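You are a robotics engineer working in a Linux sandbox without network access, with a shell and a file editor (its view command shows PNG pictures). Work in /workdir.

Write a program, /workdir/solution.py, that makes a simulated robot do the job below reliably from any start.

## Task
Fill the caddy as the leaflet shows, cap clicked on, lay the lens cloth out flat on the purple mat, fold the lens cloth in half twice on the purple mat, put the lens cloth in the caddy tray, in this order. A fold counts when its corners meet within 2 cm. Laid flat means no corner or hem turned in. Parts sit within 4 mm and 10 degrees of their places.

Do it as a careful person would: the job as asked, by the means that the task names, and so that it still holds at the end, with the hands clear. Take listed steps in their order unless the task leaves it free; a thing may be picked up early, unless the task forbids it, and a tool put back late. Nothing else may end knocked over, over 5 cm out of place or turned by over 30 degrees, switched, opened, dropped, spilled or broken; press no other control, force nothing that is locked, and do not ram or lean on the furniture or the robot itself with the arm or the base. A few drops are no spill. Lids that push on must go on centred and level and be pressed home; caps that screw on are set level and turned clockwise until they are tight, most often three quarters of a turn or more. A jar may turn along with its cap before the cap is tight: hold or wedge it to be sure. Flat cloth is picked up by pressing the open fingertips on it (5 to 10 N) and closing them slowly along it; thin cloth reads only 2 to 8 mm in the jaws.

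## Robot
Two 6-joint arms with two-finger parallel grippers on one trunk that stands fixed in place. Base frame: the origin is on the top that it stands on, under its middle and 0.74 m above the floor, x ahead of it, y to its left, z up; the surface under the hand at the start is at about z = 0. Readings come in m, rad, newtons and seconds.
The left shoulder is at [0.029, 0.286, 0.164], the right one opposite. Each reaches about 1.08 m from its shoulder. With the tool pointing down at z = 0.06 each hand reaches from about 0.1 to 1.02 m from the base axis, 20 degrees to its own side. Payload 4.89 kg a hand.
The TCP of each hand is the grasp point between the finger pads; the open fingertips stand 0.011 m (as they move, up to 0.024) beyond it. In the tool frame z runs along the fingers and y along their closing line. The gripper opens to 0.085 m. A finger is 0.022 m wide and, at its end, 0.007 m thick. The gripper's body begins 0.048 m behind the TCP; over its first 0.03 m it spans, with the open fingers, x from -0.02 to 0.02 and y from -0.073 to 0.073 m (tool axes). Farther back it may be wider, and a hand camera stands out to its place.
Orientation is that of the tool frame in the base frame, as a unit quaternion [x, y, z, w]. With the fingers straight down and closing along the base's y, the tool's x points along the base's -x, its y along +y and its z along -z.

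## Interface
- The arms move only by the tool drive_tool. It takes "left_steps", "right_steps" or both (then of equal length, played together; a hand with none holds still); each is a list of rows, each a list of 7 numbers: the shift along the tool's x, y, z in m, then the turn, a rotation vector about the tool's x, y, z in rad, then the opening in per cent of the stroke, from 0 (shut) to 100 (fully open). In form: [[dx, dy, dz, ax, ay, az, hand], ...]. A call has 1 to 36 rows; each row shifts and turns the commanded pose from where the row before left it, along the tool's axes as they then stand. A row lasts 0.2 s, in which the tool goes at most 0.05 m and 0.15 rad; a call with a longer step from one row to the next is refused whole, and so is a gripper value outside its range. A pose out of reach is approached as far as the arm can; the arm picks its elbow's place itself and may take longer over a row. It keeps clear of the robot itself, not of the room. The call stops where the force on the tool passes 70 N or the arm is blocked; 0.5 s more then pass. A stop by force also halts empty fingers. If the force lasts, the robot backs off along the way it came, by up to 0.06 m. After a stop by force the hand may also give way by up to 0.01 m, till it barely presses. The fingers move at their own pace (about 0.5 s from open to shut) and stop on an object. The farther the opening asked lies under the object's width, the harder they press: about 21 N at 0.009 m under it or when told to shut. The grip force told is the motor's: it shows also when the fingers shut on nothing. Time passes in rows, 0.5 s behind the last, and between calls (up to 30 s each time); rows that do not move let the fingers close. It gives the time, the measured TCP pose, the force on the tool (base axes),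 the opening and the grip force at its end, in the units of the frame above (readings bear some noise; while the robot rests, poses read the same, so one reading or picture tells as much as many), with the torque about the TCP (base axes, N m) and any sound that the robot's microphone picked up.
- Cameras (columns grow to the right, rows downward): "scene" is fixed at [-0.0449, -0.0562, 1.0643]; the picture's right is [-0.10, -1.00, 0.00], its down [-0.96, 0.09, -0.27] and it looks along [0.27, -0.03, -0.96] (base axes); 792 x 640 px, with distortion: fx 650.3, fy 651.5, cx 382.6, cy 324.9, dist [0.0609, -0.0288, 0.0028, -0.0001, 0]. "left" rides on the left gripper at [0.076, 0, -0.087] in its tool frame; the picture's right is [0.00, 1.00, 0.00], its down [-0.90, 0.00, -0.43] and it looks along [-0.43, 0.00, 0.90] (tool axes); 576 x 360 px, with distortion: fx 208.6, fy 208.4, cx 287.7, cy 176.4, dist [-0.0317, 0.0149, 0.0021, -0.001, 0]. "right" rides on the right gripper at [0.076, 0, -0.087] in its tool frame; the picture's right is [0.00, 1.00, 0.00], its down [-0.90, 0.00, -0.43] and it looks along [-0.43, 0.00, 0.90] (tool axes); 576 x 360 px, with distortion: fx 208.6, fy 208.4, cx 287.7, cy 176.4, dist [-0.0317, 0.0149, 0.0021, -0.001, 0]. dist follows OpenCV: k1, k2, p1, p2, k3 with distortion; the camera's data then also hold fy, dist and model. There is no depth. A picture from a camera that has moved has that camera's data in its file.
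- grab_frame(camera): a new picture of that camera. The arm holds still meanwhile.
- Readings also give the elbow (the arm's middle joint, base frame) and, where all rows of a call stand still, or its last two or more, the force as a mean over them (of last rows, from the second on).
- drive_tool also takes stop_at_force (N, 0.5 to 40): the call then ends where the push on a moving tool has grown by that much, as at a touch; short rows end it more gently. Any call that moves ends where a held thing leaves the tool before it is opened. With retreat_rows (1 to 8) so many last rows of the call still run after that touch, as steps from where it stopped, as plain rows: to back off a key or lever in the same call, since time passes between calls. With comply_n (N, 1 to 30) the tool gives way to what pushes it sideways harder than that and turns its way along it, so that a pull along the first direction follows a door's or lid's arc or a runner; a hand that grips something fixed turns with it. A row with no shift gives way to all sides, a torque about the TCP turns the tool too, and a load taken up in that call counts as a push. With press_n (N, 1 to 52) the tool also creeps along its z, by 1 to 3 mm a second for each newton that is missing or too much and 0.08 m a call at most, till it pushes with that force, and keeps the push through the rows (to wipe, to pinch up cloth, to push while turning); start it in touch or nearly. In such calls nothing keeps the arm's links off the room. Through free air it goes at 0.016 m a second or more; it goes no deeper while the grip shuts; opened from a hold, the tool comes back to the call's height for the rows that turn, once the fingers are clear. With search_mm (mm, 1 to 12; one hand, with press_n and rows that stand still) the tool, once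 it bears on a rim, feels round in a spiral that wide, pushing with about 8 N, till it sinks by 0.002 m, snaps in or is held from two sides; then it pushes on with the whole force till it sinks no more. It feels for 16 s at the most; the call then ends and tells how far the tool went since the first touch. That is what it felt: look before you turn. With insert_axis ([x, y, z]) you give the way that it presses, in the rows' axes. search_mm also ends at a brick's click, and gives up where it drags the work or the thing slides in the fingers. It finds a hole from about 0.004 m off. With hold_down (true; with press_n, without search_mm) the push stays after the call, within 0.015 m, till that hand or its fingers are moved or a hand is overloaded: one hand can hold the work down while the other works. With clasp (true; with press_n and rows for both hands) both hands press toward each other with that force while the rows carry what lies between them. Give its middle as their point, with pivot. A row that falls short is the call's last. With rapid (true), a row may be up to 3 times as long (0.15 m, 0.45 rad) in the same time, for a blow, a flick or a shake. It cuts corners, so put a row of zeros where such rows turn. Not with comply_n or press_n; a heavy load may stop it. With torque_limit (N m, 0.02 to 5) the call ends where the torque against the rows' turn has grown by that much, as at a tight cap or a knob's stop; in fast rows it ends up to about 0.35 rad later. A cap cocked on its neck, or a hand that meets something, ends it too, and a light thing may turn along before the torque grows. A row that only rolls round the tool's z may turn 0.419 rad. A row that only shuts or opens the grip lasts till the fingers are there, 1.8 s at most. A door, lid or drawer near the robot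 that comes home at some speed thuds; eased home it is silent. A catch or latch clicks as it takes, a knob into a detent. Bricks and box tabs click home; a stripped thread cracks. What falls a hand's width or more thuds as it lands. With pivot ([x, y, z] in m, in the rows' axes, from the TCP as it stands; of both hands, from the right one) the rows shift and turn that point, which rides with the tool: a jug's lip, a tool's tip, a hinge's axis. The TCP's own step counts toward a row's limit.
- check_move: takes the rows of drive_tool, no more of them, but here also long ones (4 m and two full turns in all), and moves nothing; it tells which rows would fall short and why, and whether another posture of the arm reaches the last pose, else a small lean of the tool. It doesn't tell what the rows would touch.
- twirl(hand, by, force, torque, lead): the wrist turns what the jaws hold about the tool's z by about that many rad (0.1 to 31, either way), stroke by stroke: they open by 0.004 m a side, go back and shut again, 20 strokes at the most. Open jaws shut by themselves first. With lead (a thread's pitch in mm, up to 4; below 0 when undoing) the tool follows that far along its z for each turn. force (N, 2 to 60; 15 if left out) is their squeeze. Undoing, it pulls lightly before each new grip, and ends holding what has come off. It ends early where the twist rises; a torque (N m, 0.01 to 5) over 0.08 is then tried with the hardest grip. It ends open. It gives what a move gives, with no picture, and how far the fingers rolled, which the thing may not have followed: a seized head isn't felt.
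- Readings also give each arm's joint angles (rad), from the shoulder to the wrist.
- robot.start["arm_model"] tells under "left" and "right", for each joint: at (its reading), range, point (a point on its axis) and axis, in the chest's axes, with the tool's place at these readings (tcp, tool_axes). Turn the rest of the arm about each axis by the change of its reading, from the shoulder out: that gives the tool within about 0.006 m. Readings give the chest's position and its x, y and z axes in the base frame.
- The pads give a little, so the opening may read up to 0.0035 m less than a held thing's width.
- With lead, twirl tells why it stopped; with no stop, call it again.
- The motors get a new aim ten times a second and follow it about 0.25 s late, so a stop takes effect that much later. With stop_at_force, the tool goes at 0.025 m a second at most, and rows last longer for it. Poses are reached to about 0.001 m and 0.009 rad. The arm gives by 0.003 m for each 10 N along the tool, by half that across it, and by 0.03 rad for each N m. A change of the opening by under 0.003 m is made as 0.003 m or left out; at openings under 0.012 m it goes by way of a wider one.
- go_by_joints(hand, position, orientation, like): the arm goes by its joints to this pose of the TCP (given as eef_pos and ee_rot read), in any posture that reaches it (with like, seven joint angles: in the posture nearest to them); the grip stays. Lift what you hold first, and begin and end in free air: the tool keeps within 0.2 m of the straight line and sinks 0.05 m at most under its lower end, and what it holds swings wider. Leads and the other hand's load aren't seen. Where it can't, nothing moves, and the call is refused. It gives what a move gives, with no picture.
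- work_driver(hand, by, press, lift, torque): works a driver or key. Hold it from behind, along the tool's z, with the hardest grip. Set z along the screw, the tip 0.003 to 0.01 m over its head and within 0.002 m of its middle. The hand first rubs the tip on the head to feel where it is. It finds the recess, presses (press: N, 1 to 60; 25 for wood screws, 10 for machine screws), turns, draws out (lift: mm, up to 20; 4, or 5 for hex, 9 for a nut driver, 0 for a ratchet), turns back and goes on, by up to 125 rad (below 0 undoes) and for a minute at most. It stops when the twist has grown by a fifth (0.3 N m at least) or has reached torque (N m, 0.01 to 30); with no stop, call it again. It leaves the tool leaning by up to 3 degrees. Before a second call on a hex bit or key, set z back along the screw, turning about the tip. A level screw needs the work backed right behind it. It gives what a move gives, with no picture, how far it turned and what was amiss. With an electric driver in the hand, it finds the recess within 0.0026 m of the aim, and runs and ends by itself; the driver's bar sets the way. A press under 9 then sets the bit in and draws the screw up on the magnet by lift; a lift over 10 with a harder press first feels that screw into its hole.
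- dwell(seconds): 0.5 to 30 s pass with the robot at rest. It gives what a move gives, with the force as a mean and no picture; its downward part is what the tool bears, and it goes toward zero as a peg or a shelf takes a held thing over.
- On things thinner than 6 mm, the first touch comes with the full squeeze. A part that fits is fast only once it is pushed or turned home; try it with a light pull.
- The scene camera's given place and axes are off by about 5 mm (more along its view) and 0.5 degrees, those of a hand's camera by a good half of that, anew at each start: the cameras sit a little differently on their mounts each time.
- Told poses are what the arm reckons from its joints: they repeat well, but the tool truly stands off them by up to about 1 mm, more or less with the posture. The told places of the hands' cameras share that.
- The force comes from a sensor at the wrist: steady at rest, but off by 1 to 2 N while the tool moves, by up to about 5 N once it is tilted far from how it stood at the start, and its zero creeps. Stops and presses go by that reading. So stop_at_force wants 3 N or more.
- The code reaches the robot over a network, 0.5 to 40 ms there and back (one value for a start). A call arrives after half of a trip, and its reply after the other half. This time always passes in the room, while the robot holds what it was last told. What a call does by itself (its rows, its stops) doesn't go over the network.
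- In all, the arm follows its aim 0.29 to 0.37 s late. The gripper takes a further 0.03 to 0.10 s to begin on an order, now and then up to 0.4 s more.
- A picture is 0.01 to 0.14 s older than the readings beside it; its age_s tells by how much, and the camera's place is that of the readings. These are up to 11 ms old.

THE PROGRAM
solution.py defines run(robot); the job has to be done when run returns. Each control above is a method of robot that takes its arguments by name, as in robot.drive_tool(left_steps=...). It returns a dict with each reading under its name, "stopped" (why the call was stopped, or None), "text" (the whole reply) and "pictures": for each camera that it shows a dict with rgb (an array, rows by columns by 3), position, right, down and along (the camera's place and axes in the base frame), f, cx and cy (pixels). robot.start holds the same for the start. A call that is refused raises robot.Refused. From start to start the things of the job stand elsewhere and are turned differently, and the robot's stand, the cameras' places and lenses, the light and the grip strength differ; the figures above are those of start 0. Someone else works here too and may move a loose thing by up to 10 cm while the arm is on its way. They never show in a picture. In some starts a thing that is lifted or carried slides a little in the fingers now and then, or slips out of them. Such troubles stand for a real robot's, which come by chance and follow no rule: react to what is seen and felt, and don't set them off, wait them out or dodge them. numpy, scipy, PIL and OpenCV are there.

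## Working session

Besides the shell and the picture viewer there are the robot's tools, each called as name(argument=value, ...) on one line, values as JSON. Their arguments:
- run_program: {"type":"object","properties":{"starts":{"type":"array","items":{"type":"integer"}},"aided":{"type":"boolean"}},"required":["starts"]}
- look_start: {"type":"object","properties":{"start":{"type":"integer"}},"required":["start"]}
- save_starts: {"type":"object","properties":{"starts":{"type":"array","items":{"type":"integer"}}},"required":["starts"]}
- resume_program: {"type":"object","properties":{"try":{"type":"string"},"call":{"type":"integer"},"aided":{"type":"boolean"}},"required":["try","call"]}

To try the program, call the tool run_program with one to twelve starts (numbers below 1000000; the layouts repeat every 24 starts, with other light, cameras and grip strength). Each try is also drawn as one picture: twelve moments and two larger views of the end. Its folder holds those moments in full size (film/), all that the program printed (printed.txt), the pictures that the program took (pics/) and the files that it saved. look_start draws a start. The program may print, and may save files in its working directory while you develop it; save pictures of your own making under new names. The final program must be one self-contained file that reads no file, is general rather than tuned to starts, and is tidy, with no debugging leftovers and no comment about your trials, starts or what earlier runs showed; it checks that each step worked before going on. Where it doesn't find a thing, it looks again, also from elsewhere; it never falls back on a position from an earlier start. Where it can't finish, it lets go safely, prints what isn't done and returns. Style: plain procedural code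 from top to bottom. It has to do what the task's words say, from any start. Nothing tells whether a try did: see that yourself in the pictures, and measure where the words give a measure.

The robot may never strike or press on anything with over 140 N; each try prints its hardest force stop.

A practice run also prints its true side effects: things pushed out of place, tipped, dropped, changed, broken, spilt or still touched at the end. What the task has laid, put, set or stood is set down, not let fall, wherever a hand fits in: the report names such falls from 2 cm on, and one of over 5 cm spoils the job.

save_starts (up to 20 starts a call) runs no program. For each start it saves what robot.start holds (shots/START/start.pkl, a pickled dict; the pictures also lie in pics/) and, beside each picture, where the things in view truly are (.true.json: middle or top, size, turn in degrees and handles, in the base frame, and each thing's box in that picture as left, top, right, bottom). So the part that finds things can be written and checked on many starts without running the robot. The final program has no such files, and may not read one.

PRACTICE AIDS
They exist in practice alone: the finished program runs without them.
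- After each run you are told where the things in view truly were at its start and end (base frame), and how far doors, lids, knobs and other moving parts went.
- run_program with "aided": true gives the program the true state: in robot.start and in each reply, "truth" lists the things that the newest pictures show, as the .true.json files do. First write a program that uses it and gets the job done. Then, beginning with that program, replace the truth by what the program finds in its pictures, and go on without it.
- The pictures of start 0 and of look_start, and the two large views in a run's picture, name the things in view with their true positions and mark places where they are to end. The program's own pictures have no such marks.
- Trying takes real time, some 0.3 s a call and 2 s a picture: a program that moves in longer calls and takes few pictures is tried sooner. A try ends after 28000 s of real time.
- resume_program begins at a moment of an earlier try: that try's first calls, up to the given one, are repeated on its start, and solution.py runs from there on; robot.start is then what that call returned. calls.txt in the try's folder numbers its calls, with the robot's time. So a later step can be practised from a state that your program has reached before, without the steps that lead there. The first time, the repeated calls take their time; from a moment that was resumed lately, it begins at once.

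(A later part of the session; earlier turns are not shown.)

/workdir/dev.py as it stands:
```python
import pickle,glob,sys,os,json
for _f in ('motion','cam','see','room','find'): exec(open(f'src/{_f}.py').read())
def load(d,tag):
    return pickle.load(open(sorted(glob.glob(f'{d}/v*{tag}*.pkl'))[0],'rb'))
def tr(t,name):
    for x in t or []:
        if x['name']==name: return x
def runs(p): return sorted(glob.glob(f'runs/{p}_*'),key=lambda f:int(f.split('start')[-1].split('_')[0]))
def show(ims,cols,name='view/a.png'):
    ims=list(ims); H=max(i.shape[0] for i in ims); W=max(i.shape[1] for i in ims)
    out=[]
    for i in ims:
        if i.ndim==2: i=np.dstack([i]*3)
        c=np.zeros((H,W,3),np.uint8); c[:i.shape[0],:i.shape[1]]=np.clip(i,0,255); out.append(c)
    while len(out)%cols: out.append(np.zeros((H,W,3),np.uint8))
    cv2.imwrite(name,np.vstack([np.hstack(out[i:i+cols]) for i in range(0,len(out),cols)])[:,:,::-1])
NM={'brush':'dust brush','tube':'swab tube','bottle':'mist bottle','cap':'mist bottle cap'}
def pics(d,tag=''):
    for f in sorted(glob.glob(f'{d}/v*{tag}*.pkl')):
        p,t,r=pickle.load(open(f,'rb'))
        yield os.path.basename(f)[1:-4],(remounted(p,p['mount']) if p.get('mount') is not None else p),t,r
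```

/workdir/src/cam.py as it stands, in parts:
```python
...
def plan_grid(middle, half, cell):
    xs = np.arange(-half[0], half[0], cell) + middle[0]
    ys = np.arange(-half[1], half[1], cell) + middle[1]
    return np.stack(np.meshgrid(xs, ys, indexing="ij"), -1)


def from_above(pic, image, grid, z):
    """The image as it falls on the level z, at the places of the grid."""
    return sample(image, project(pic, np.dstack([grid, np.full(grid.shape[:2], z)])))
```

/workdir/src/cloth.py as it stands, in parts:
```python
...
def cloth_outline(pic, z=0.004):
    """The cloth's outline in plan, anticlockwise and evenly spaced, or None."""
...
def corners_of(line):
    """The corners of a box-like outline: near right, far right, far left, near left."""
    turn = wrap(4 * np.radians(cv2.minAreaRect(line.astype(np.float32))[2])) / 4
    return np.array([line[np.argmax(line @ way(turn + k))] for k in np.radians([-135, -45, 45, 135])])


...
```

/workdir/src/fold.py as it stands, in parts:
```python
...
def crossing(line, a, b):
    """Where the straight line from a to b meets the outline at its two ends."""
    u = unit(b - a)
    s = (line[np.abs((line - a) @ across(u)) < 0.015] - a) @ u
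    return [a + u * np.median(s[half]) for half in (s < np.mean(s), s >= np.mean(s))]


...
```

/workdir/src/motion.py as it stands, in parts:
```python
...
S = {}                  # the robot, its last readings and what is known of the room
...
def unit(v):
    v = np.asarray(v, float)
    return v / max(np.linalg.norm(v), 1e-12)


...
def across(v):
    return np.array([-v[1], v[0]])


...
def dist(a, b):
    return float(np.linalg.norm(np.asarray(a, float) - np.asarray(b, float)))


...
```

View /workdir/view/a.png

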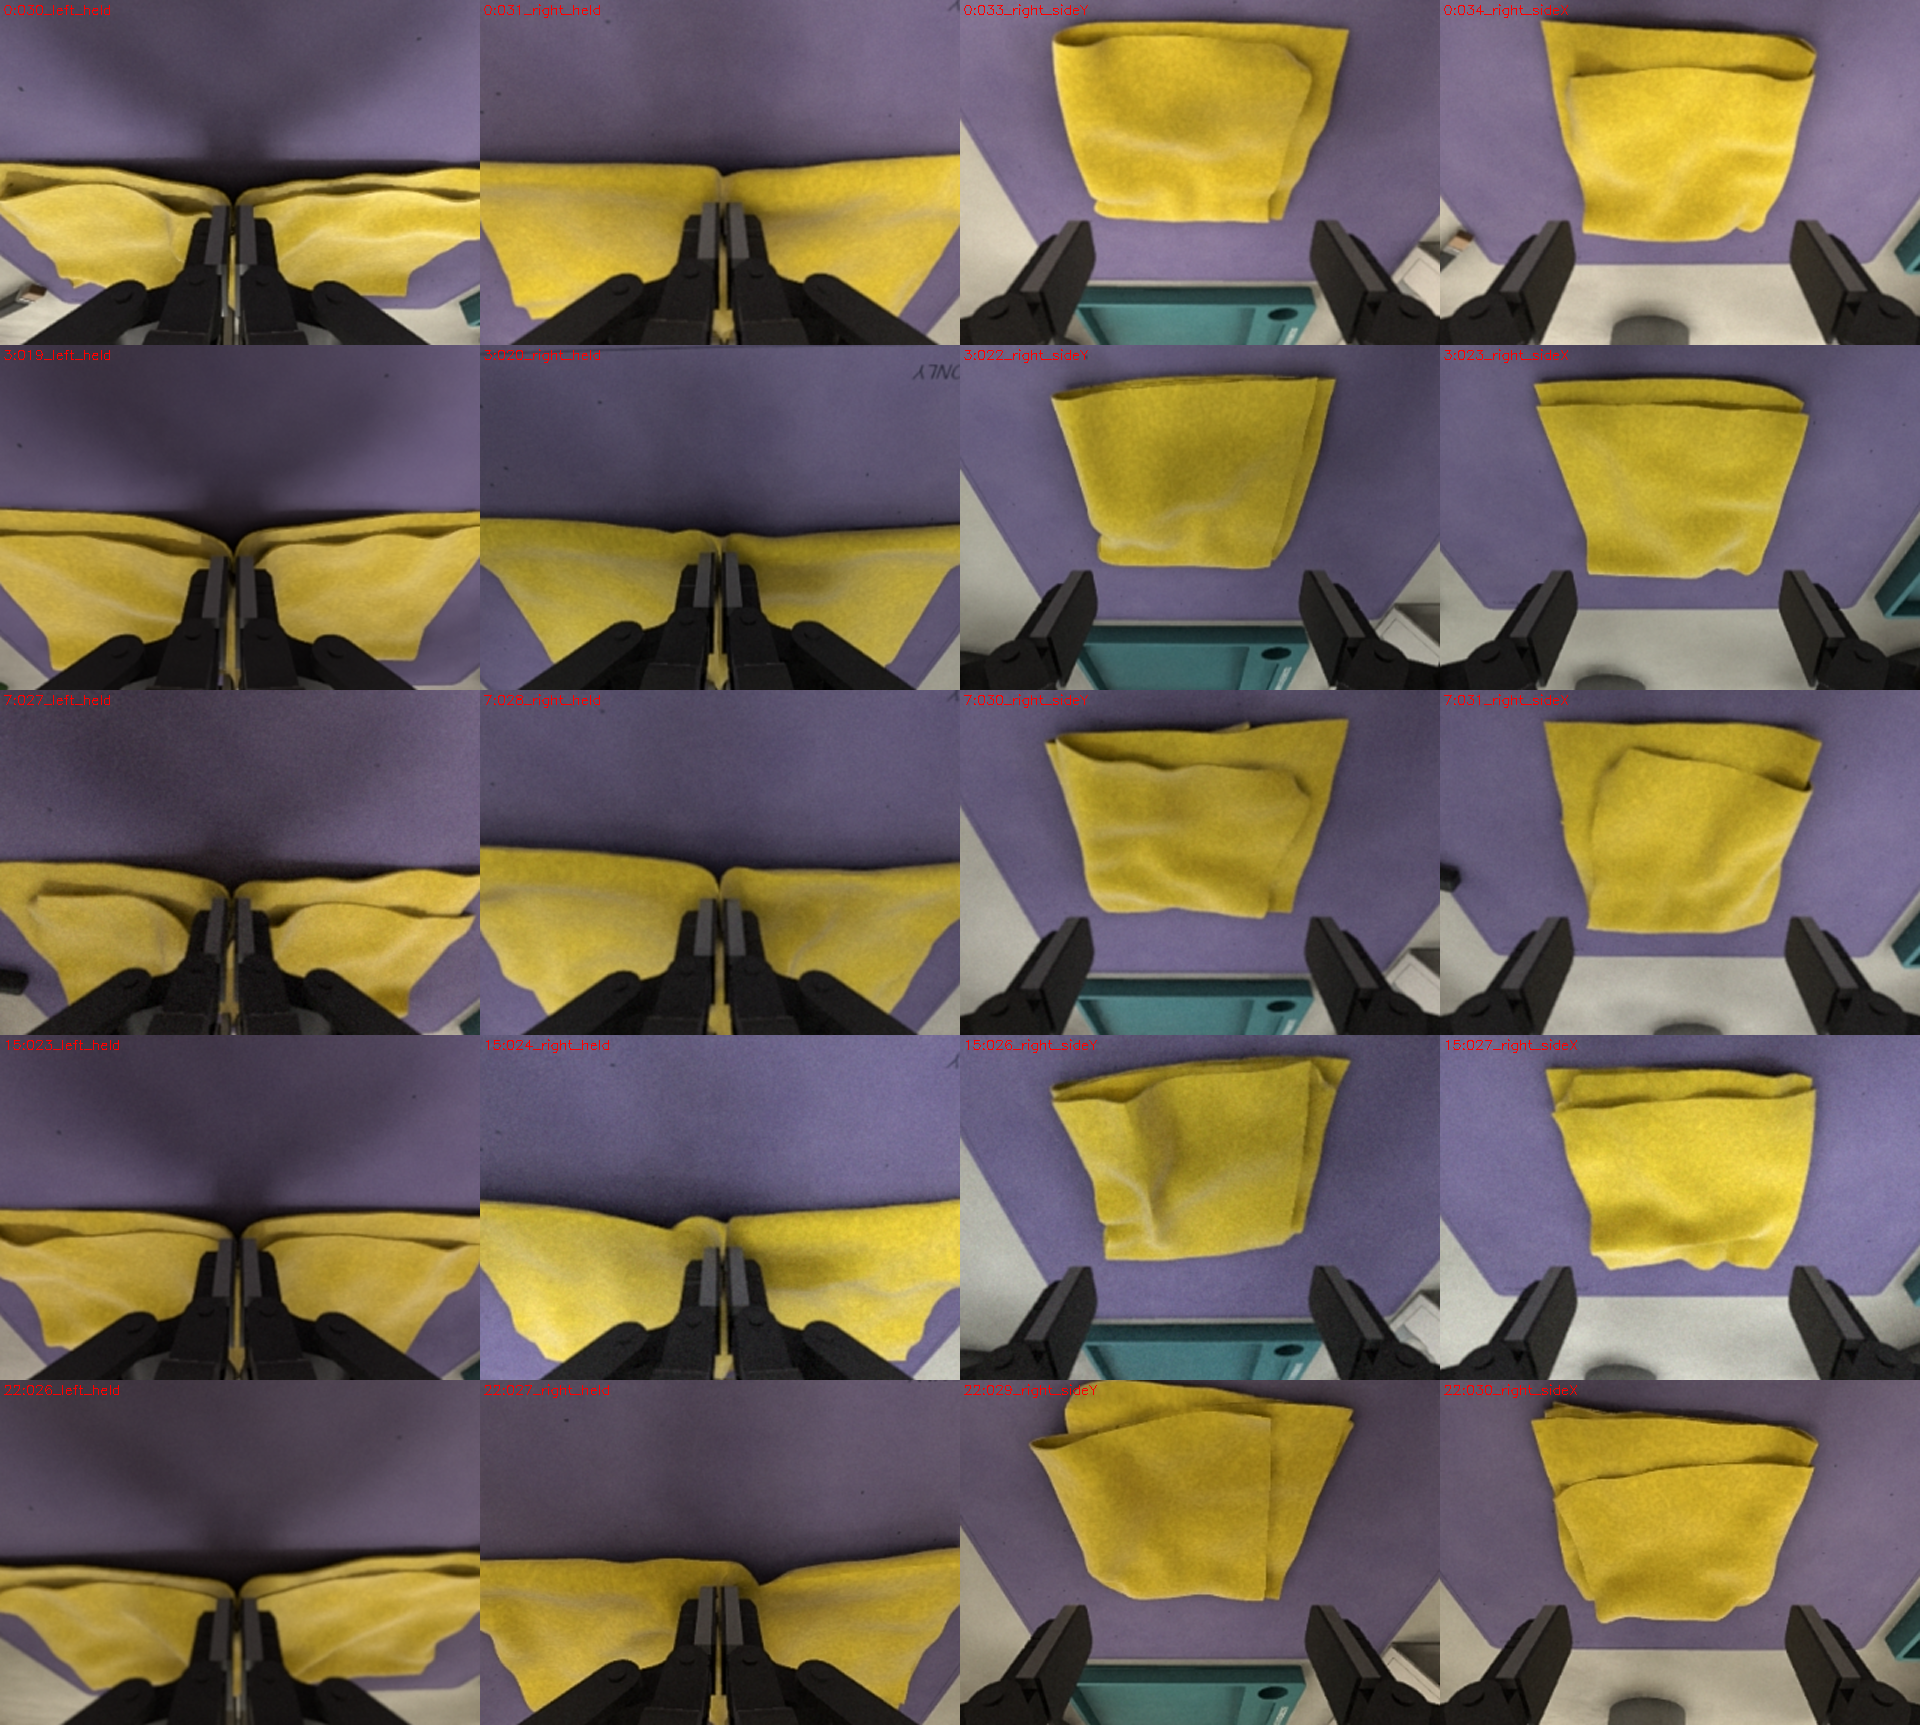

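```bash
cd /workdir && cat > /tmp/t13.py <<'E'
exec(open('dev.py').read())
for f in ('parts','cloth','fold'): exec(open(f'src/{f}.py').read())
ims=[]
for d in runs(sys.argv[1]):
    S['mat']=pickle.load(open(sorted(glob.glob(d+'/state_*.pkl'))[-1],'rb'))['mat']
    P=list(pics(d,''))
    k=[i for i,x in enumerate(P) if 'sideY' in x[0]]
    if not k: continue
    n,p,t,r=P[k[0]-4]
    line=cloth_outline(p); c=corners_of(line)
    middle, inward = (c[1] + c[2]) / 2, across(unit(c[2] - c[1]))
    hem, crease = crossing(line, middle, middle + inward)
    out=[]
    for dep in (0.025,0.05,0.08,0.11):
        a=crease-dep*inward; e=crossing(line,a,a+across(inward)); out.append('%.1f (%.0f)'%(1000*((e[0]+e[1])/2-a)[1],1000*dist(*e)))
    print(d,n,'mid offsets',out, 'ends',np.round(1000*((c[0]+c[3])/2-crease),1))
    g=plan_grid(line.mean(0),(0.1,0.17),0.0006); im=from_above(p,p['rgb'],g,0.004).copy()
    for q in (hem,crease,*np.array(tr(t,'lens cloth')['own_corners'])[:,:2]):
        ij=((q-g[0,0])/0.0006).astype(int); cv2.circle(im,(int(ij[1]),int(ij[0])),3,(255,0,0),-1)
    ims.append(im)
show(ims,3)
E
python3 /tmp/t13.py 033
```

```text
runs/033_start0 029_right_view_edge mid offsets ['-1.0 (275)', '-2.3 (276)', '1.8 (269)', '-7.5 (284)'] ends [ 3.  -2.7]
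runs/033_start3 018_right_view_edge mid offsets ['-1.3 (277)', '0.6 (271)', '2.2 (273)', '2.7 (275)'] ends [-4.4 -0.4]
runs/033_start7 026_right_view_edge mid offsets ['-7.7 (267)', '-7.0 (265)', '-6.2 (274)', '-6.3 (281)'] ends [ 3.5 -3.9]
runs/033_start15 022_right_view_edge mid offsets ['-4.8 (264)', '3.1 (280)', '-0.0 (275)', '-1.4 (277)'] ends [10.7  3.1]
runs/033_start22 025_right_view_edge mid offsets ['-5.2 (276)', '-1.7 (268)', '-4.6 (273)', '-5.5 (281)'] ends [-4.1 -3.5]
```

View /workdir/view/a.png

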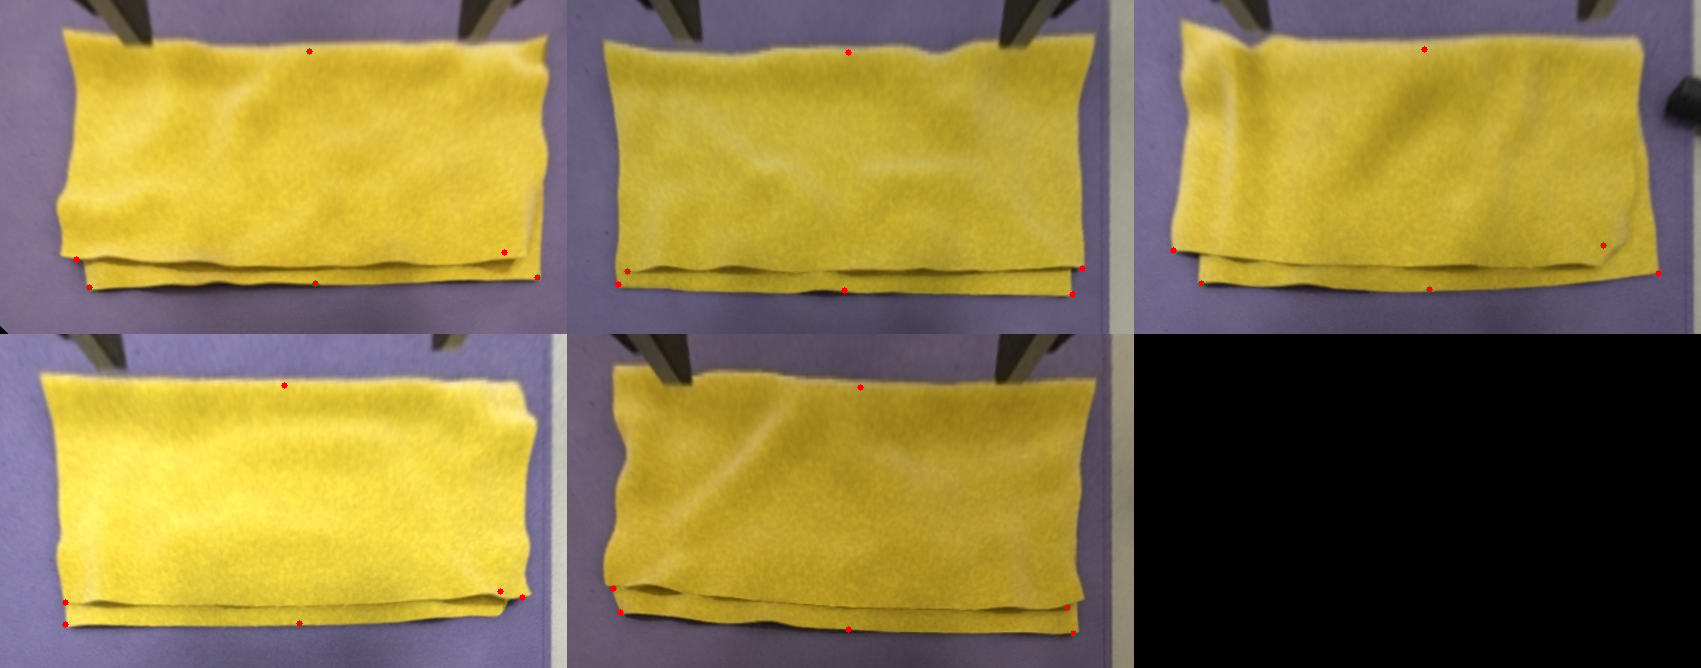

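```bash
cd /workdir && for d in runs/033_* runs/031_* runs/032_*; do if grep -q "^strips" $d/log.txt; then echo "== $d"; grep -A1 "^strips" $d/log.txt | grep -v "^--" | sed -e 's/^\[strip\].*C /   C /' | paste - - | cut -c1-170; fi; done; cat src/find.py src/see.py src/cam.py
```

```text
== runs/033_start0
strips [ -8.9 -16.1] widths [141.5, 145.0]	   C 380 -161 14, 375 94 5, 380 116 3, 378 -159 3 open 0.51 top 16
strips [20.   9.5] widths [151.4, 141.7]	   C 350 -164 10, 357 93 5, 371 114 3, 377 -155 3 open 0.51 top 17
strips [12.  9.] widths [143.9, 138.0]	   C 360 -163 12, 356 94 5, 371 114 3, 377 -155 3 open 0.51 top 18
== runs/033_start15
strips [-0.1 -7.7] widths [137.0, 140.9]	   C 429 -207 3, 430 -208 4, 431 68 9, 417 55 8 open 0.50 top 15
strips [10.   9.5] widths [143.2, 136.8]	   C 429 -205 3, 418 -205 5, 413 69 12, 410 56 9 open 0.51 top 16
strips [11. 10.] widths [144.6, 140.0]	   C 429 -205 3, 416 -205 5, 413 69 11, 409 56 8 open 0.51 top 16
== runs/033_start22
strips [-9.9 -2. ] widths [142.0, 138.0]	   C 382 -160 10, 378 -158 3, 381 118 7, 379 113 15 open 0.50 top 16
strips [14.5 12.5] widths [146.9, 148.0]	   C 355 -161 10, 369 -157 3, 382 115 6, 366 111 15 open 0.50 top 18
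== runs/033_start3
strips [-10.   -7.7] widths [142.0, 140.8]	   C 431 70 5, 433 -204 4, 430 -209 3, 429 68 3 open 0.50 top 14
strips [10.5 16.5] widths [137.8, 149.6]	   C 407 70 5, 414 -201 6, 421 -207 3, 427 65 4 open 0.50 top 17
strips [12. 12.] widths [136.6, 146.0]	   C 411 71 5, 413 -202 7, 421 -207 3, 427 65 4 open 0.50 top 17
== runs/033_start7
strips [ 0.  -1.8] widths [136.0, 137.9]	   C 429 -108 4, 429 -107 3, 431 169 3, 423 148 5 open 0.50 top 14
strips [25. 18.] widths [157.0, 154.6]	   C 399 -116 3, 429 -107 5, 423 167 3, 402 141 4 open 0.51 top 30
strips [12.5  9.5] widths [141.0, 144.1]	   C 409 -124 3, 429 -107 5, 423 167 3, 406 134 5 open 0.51 top 25
# ---------------------------------------------------------------- finding the parts

# radius, height, and for the upright parts their coloured bands (colour, from z, to z)
PARTS = {
    "brush": {"radius": 0.0065, "height": 0.013, "grasp": 0.027},
    "tube": {"radius": 0.011, "height": 0.072, "grasp": 0.066, "bands": [(green, 0.005, 0.021), (green, 0.053, 0.063)]},
    "bottle": {"radius": 0.015, "height": 0.099, "grasp": 0.07, "bands": [(blue, 0.051, 0.063)]},
    "cap": {"radius": 0.011, "height": 0.025, "grasp": 0.028, "bands": [(blue, 0.002, 0.025)]},
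}


def upright_sightings(pic, name, foot=0.0):
    """Places where a patch of the picture has the colour and the size of the part's band."""
    radius, found = PARTS[name]["radius"], []
    for colour, low, high in PARTS[name]["bands"]:
        weight = colour(pic)
        labels, count = ndimage.label(weight > 0)
        patches = np.arange(1, count + 1)
        areas = ndimage.sum(weight, labels, patches)
        middles = np.reshape(ndimage.center_of_mass(weight, labels, patches), (-1, 2))[:, ::-1]
        keep = (areas > 6) & in_sight(middles)
        for area, ray in zip(areas[keep], rays(pic, middles[keep])):
            if ray[2] > -0.2:
                continue
            depth = (foot + (low + high) / 2 - pic["position"][2]) / ray[2]
            slant = unit(ray)
            face = 2 * radius * (high - low) * np.linalg.norm(slant[:2])
            xy = pic["position"][:2] + ray[:2] * depth
            if high < PARTS[name]["height"]:
                xy += 0.95 * radius * unit(ray[:2])
            else:
                face -= np.pi * radius ** 2 * slant[2]
            size = area / (face * (pic["f"] / depth) ** 2 * np.linalg.norm(ray))
            if 0.4 < size < 1.7:
                found.append(np.array([*xy, size]))
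    return found


def brush_sightings(pic, middle, half, foot=0.0):
    """Places and turns of a dark bar with a tan tip."""
    cell = 0.002
    grid = plan_grid(middle, half, cell)
    pixels = project(pic, np.dstack([grid, np.full(grid.shape[:2], foot + 0.008)]))
    r, g, b = (sample(c, pixels, 1.0) for c in channels(pic, 0.6))
    seen = in_sight(pixels)
    bright = ndimage.maximum_filter(cv2.blur(np.maximum(g, b), (3, 3)), 15)
    dark = seen * np.clip((0.62 - np.maximum.reduce([r, g, b]) / bright) / 0.15, 0, 1)
    tan = seen * np.clip((r / b - 1.25) / 0.3, 0, 1) * (r > 1.15 * g)
    cells = np.argwhere((cv2.blur(dark, (3, 3)) > 0.7) & (ndimage.maximum_filter(tan, 45) > 0.5))
    turns = np.radians(np.arange(0, 360, 6))

    def mean_of(image, alongs, acrosses):
        spots = np.array([[placed(np.array([0, 0, turn]), [s, t]) for s in alongs for t in acrosses] for turn in turns])
        index = cells[:, None, None] + np.round(spots / cell).astype(int) + 32
        return np.pad(image, 32)[index[..., 0], index[..., 1]].mean(-1)

    handle, tip = np.linspace(-0.047, 0.019, 7), (0.036, 0.041, 0.046)
    score = (0.7 * (mean_of(dark, handle, (-0.003, 0.003)) - mean_of(dark, handle[::2], (-0.017, 0.017)) / 2
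                    - mean_of(dark, (-0.058, 0.028), (0.0,)) / 2)
             + 0.3 * (mean_of(tan, tip, (-0.003, 0.003)) - mean_of(tan, tip, (-0.015, 0.015)) / 2))
    found = []
    for i in sorted(np.flatnonzero(score.max(1) > 0.86), key=lambda i: -score[i].max()):
        if all(dist(grid[tuple(cells[i])], other[:2]) > 0.04 for other in found):
            found.append(np.array([*grid[tuple(cells[i])], turns[score[i].argmax()], score[i].max()]))
    return found


def fit_brush(pic, place, foot=0.0):
    """The brush's place from the edges of its dark handle."""
    points, normals = box_edge(np.array([-0.014, 0.0]), np.array([0.072, 0.013]), 0.003, 0.002)
    ferrule = normals[:, 0] > 0.5
    edge = (-channels(pic, 0.6)[1], points, normals, foot + np.where(ferrule, 0.013, 0.002), foot + np.where(ferrule, 0.013, 0.011))
    return fit_place(pic, place, [edge], (0.005, 0.003))


def sightings(pic, name, middle, half, foot=0.0):
    if name == "brush":
        return brush_sightings(pic, middle, half, foot)
    return [s for s in upright_sightings(pic, name, foot) if np.all(np.abs(s[:2] - middle) < half)]


def sight_near(pic, name, xy, within, foot=0.0):
    """The part's place in the picture, if it is within that distance of xy."""
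    seen = [s for s in sightings(pic, name, xy, (within + 0.07,) * 2, foot) if dist(s[:2], xy) < within]
    if not seen:
        return None
    nearest = min(seen, key=lambda s: dist(s[:2], xy))
    if name == "brush":
        place, share = fit_brush(pic, nearest[:3], foot)
        return place if share > 0.5 else None
    return np.array([*np.mean([s[:2] for s in seen if dist(s[:2], nearest[:2]) < 0.006], axis=0), 0.0])


def agreed_place(name, views):
    """The place at which the most views show the part, if at least two do."""
    best, place = 1.0, None
    for guess in (s for view in views for s in view):
        alike = [min(view, key=lambda s: dist(s[:2], guess[:2])) for view in views if view]
        alike = [s for s in alike if dist(s[:2], guess[:2]) < 0.009]
        support = sum(min(s[-1], 1.0) for s in alike)
        if len(alike) > 1 and support > best:
            best, place = support, np.array([*np.mean([s[:2] for s in alike], axis=0), guess[2] * (name == "brush")])
    return place


def cloth_cells(pic, z=0.015, cell=0.003):
    """Places in plan that the picture shows covered by the cloth."""
    grid = plan_grid((0.25, -0.1), (0.5, 0.65), cell)
    return grid[largest(from_above(pic, yellow(pic), grid, z) > 0.5)]


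def survey_stands():
    """Poses to look from: first across the table beside the mat, then down on the cloth, then from the other sides."""
    for dx, dy, heading in ((0.17, 0.04, 1.57), (0.02, 0.04, 1.57), (-0.12, 0.1, 1.75)):
        yield pose([*on_mat(dx, dy), 0.25], heading, 0.4 * way(heading))
    if len(S["cloth"]):
        middle = S["cloth"].mean(0)
        for heading, shift in ((2.6, (0.05, 0.0)), (1.6, (0.07, 0.03)), (2.0, (0.09, -0.02))):
            yield pose([*(middle + shift), 0.2], heading)
    for dx, dy, heading in ((0.1, 0.18, 1.0), (0.1, 0.3, -1.57), (-0.1, 0.3, -1.57), (0.05, 0.0, 0.0), (0.0, -0.05, -1.57)):
        yield pose([*on_mat(dx, dy), 0.25], heading, 0.3 * way(heading))


def survey(names):
    """Look over the table, from more places if need be, till the parts are found; gives those that are not."""
    park("left")
    views, missing, S["cloth"] = {name: [] for name in names}, list(names), []
    for count, stand in enumerate(survey_stands()):
        if count >= 3 and shortfall({"right": route_to("right", stand, 0.2)}):
            continue
        travel("right", stand, 0.2, grip=STROKE)
        pic = look("right")
        if count == 2:
            S["cloth"] = cloth_cells(pic)
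        for name in missing:
            views[name].append([s for s in sightings(pic, name, on_mat(-0.05, 0.0), (0.38, 0.46))
                                if all(dist(s[:2], seat_of(done)[:2]) > 0.04 for done in S["done"])])
        if count >= 2:
            found = {name: agreed_place(name, views[name]) for name in missing}
            S["parts"].update({name: place for name, place in found.items() if place is not None})
            missing = [name for name, place in found.items() if place is None]
            if not missing:
                break
    return missing
def remounted(pic, mount):
    """The picture with its camera's place and axes corrected by a shift and a turn in the camera's axes."""
    axes = camera_axes(pic)
    right, down, along = Rotation.from_rotvec(mount[3:]).as_matrix().T @ axes
    return {**pic, "position": np.asarray(pic["position"]) + mount[:3] @ axes,
            "right": right, "down": down, "along": along}


def in_sight(pixels):
    """Which pixels of a hand camera lie in the picture and beside the open fingers."""
    u, v = np.abs(pixels[..., 0] - 288), pixels[..., 1]
    limit = np.where(u < 50, 280, 194 + 0.5 * np.maximum(0, u - 100))
    return (u < 284) & (v > 3) & (v < limit)


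# ---------------------------------------------------------------- colours

def channels(pic, blur=0.8):
    return cv2.split(cv2.GaussianBlur(pic["rgb"] * pic.get("gain", np.ones(3, np.float32)), (0, 0), blur) + 4)


def grey_gain(pic):
    """The gain of each channel that makes the bare table grey."""
    c = pic["rgb"][:200].reshape(-1, 3).astype(np.float32) + 1
    pale = (c.max(1) < 1.5 * c.min(1)) & (c[:, 1] > 0.97 * np.sqrt(c[:, 0] * c[:, 2])) & (c[:, 1] > 70)
    return np.median(c[pale, 1:2] / c[pale], axis=0) if pale.any() else np.ones(3, np.float32)


def purple(pic):
    r, g, b = channels(pic)
    return ((g < 0.9 * np.sqrt(r * b)) & (b > 1.05 * r) & (r > 0.88 * g) & (g > 35)).astype(np.float32)


def teal(pic):
    r, g, b = channels(pic)
    return ((r < 0.75 * g) & (b > 0.9 * g) & (b < 1.3 * g) & (g > 30)).astype(np.float32)


def yellow(pic):
    r, g, b = channels(pic)
    return ((b < 0.48 * np.minimum(r, 1.15 * g)) & (g > 35) & (g > 0.76 * r)).astype(np.float32)


def green(pic):
    r, g, b = channels(pic, 0.6)
    return np.clip((g / np.maximum(r, b) - 1.06) / 0.2, 0, 1) * (g > 30)


def blue(pic):
    r, g, b = channels(pic, 0.6)
    return np.clip((b / r - 1.16) / 0.4, 0, 1) * (g > r + 0.12 * (b - r)) * (g < r + 0.65 * (b - r)) * (b > 30)


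def largest(mask):
    labels, count = ndimage.label(mask)
    return labels == 1 + np.argmax(np.bincount(labels.ravel())[1:]) if count else mask


def outline_of(mask, grid):
    contours = cv2.findContours(mask.astype(np.uint8), cv2.RETR_EXTERNAL, cv2.CHAIN_APPROX_NONE)[0]
    c = max(contours, key=len)[:, 0]
    return grid[c[:, 1], c[:, 0]]


# ---------------------------------------------------------------- fitting edges

def placed(place, points):
    """Points given in a thing's own axes, in the base frame; place is x, y and turn."""
    u = way(place[2])
    points = np.asarray(points, float)
    return place[:2] + points[..., :1] * u + points[..., 1:2] * across(u)


def box_edge(middle, size, margin, gap):
    """Points on a rectangle's sides, with their outward normals."""
    points, normals = [], []
    for axis in (0, 1):
        run = np.arange(margin - size[1 - axis] / 2, size[1 - axis] / 2 - margin + 1e-9, gap)
        for sign in (-1, 1):
            n = np.eye(2)[axis] * sign
            points.append(middle + n * size[axis] / 2 + run[:, None] * np.eye(2)[1 - axis])
            normals.append(np.tile(n, (len(run), 1)))
    return np.vstack(points), np.vstack(normals)


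def ring_edge(middle, diameter):
    normals = way(np.linspace(0, 2 * np.pi, 24, endpoint=False)).T
    return middle + normals * diameter / 2, normals


def edge_pixels(pic, image, points, normals, z, reach):
    """Where the image falls most steeply along each normal, and whether that is a clear edge."""
    steps = np.linspace(-reach, reach, 41)
    line = points[:, None] + steps[:, None] * normals[:, None]
    level = np.broadcast_to(np.reshape(z, (-1, 1)), line.shape[:2])
    pixels = project(pic, np.dstack([line, level]))
    fall = -ndimage.gaussian_filter1d(sample(image, pixels), 1.5, axis=1, order=1, mode="nearest")
    peak = fall.max(1)
    weight = np.maximum(fall - 0.6 * peak[:, None], 0) * (np.abs(np.arange(41) - fall.argmax(1)[:, None]) < 8)
    offset = (weight @ steps) / np.maximum(weight.sum(1), 1e-9)
    seen = in_sight(pixels).all(1)
    clear = seen & (np.abs(offset) < 0.8 * reach) & (peak > 0.3 * np.percentile(np.append(peak[seen], 0), 75))
    return project(pic, np.c_[points + offset[:, None] * normals, level[:, 0]]), clear


def edge_misses(pic, pixels, points, normals, z):
    """How far, in pixels, the seen edge lies from the model's."""
    r = rays(pic, pixels)
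    depth = (z - pic["position"][2]) / r[:, 2]
    hits = pic["position"][:2] + r[:, :2] * depth[:, None]
    return ((hits - points) * normals).sum(1) * pic["f"] / depth

# ---------------------------------------------------------------- cameras

def lens(pic):
    k = np.array([[pic["f"], 0, pic["cx"]], [0, pic.get("fy", pic["f"]), pic["cy"]], [0, 0, 1.0]])
    return k, np.asarray(pic.get("dist", np.zeros(5)), float)


def camera_axes(pic):
    return np.array([pic["right"], pic["down"], pic["along"]], float)


def project(pic, points):
    """Pixels of points in the base frame; far outside the picture for what the camera cannot see."""
    k, (k1, k2, p1, p2, k3) = lens(pic)
    c = (np.asarray(points, float) - pic["position"]) @ camera_axes(pic).T
    depth = np.maximum(c[..., 2], 1e-6)
    x, y = c[..., 0] / depth, c[..., 1] / depth
    r2 = np.minimum(x * x + y * y, 4.0)
    radial = 1 + r2 * (k1 + r2 * (k2 + r2 * k3))
    u = k[0, 0] * (x * radial + 2 * p1 * x * y + p2 * (r2 + 2 * x * x)) + k[0, 2]
    v = k[1, 1] * (y * radial + p1 * (r2 + 2 * y * y) + 2 * p2 * x * y) + k[1, 2]
    return np.where((r2 < 4.0)[..., None], np.stack([u, v], -1), -1e4)


def rays(pic, pixels):
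    k, d = lens(pic)
    pixels = np.asarray(pixels, float).reshape(-1, 1, 2)
    n = cv2.undistortPoints(pixels, k, d).reshape(-1, 2) if len(pixels) else np.zeros((0, 2))
    return np.c_[n, np.ones(len(n))] @ camera_axes(pic)


def on_level(pic, pixels, z):
    r = rays(pic, pixels)
    return (pic["position"] + r * ((z - pic["position"][2]) / r[:, 2:3]))[:, :2]


def sample(image, pixels, outside=0.0):
    uv = np.asarray(pixels, np.float32)
    return cv2.remap(image, uv[..., 0], uv[..., 1], cv2.INTER_LINEAR, borderValue=(outside,) * 4)


def plan_grid(middle, half, cell):
    xs = np.arange(-half[0], half[0], cell) + middle[0]
    ys = np.arange(-half[1], half[1], cell) + middle[1]
    return np.stack(np.meshgrid(xs, ys, indexing="ij"), -1)


def from_above(pic, image, grid, z):
    """The image as it falls on the level z, at the places of the grid."""
    return sample(image, project(pic, np.dstack([grid, np.full(grid.shape[:2], z)])))
```

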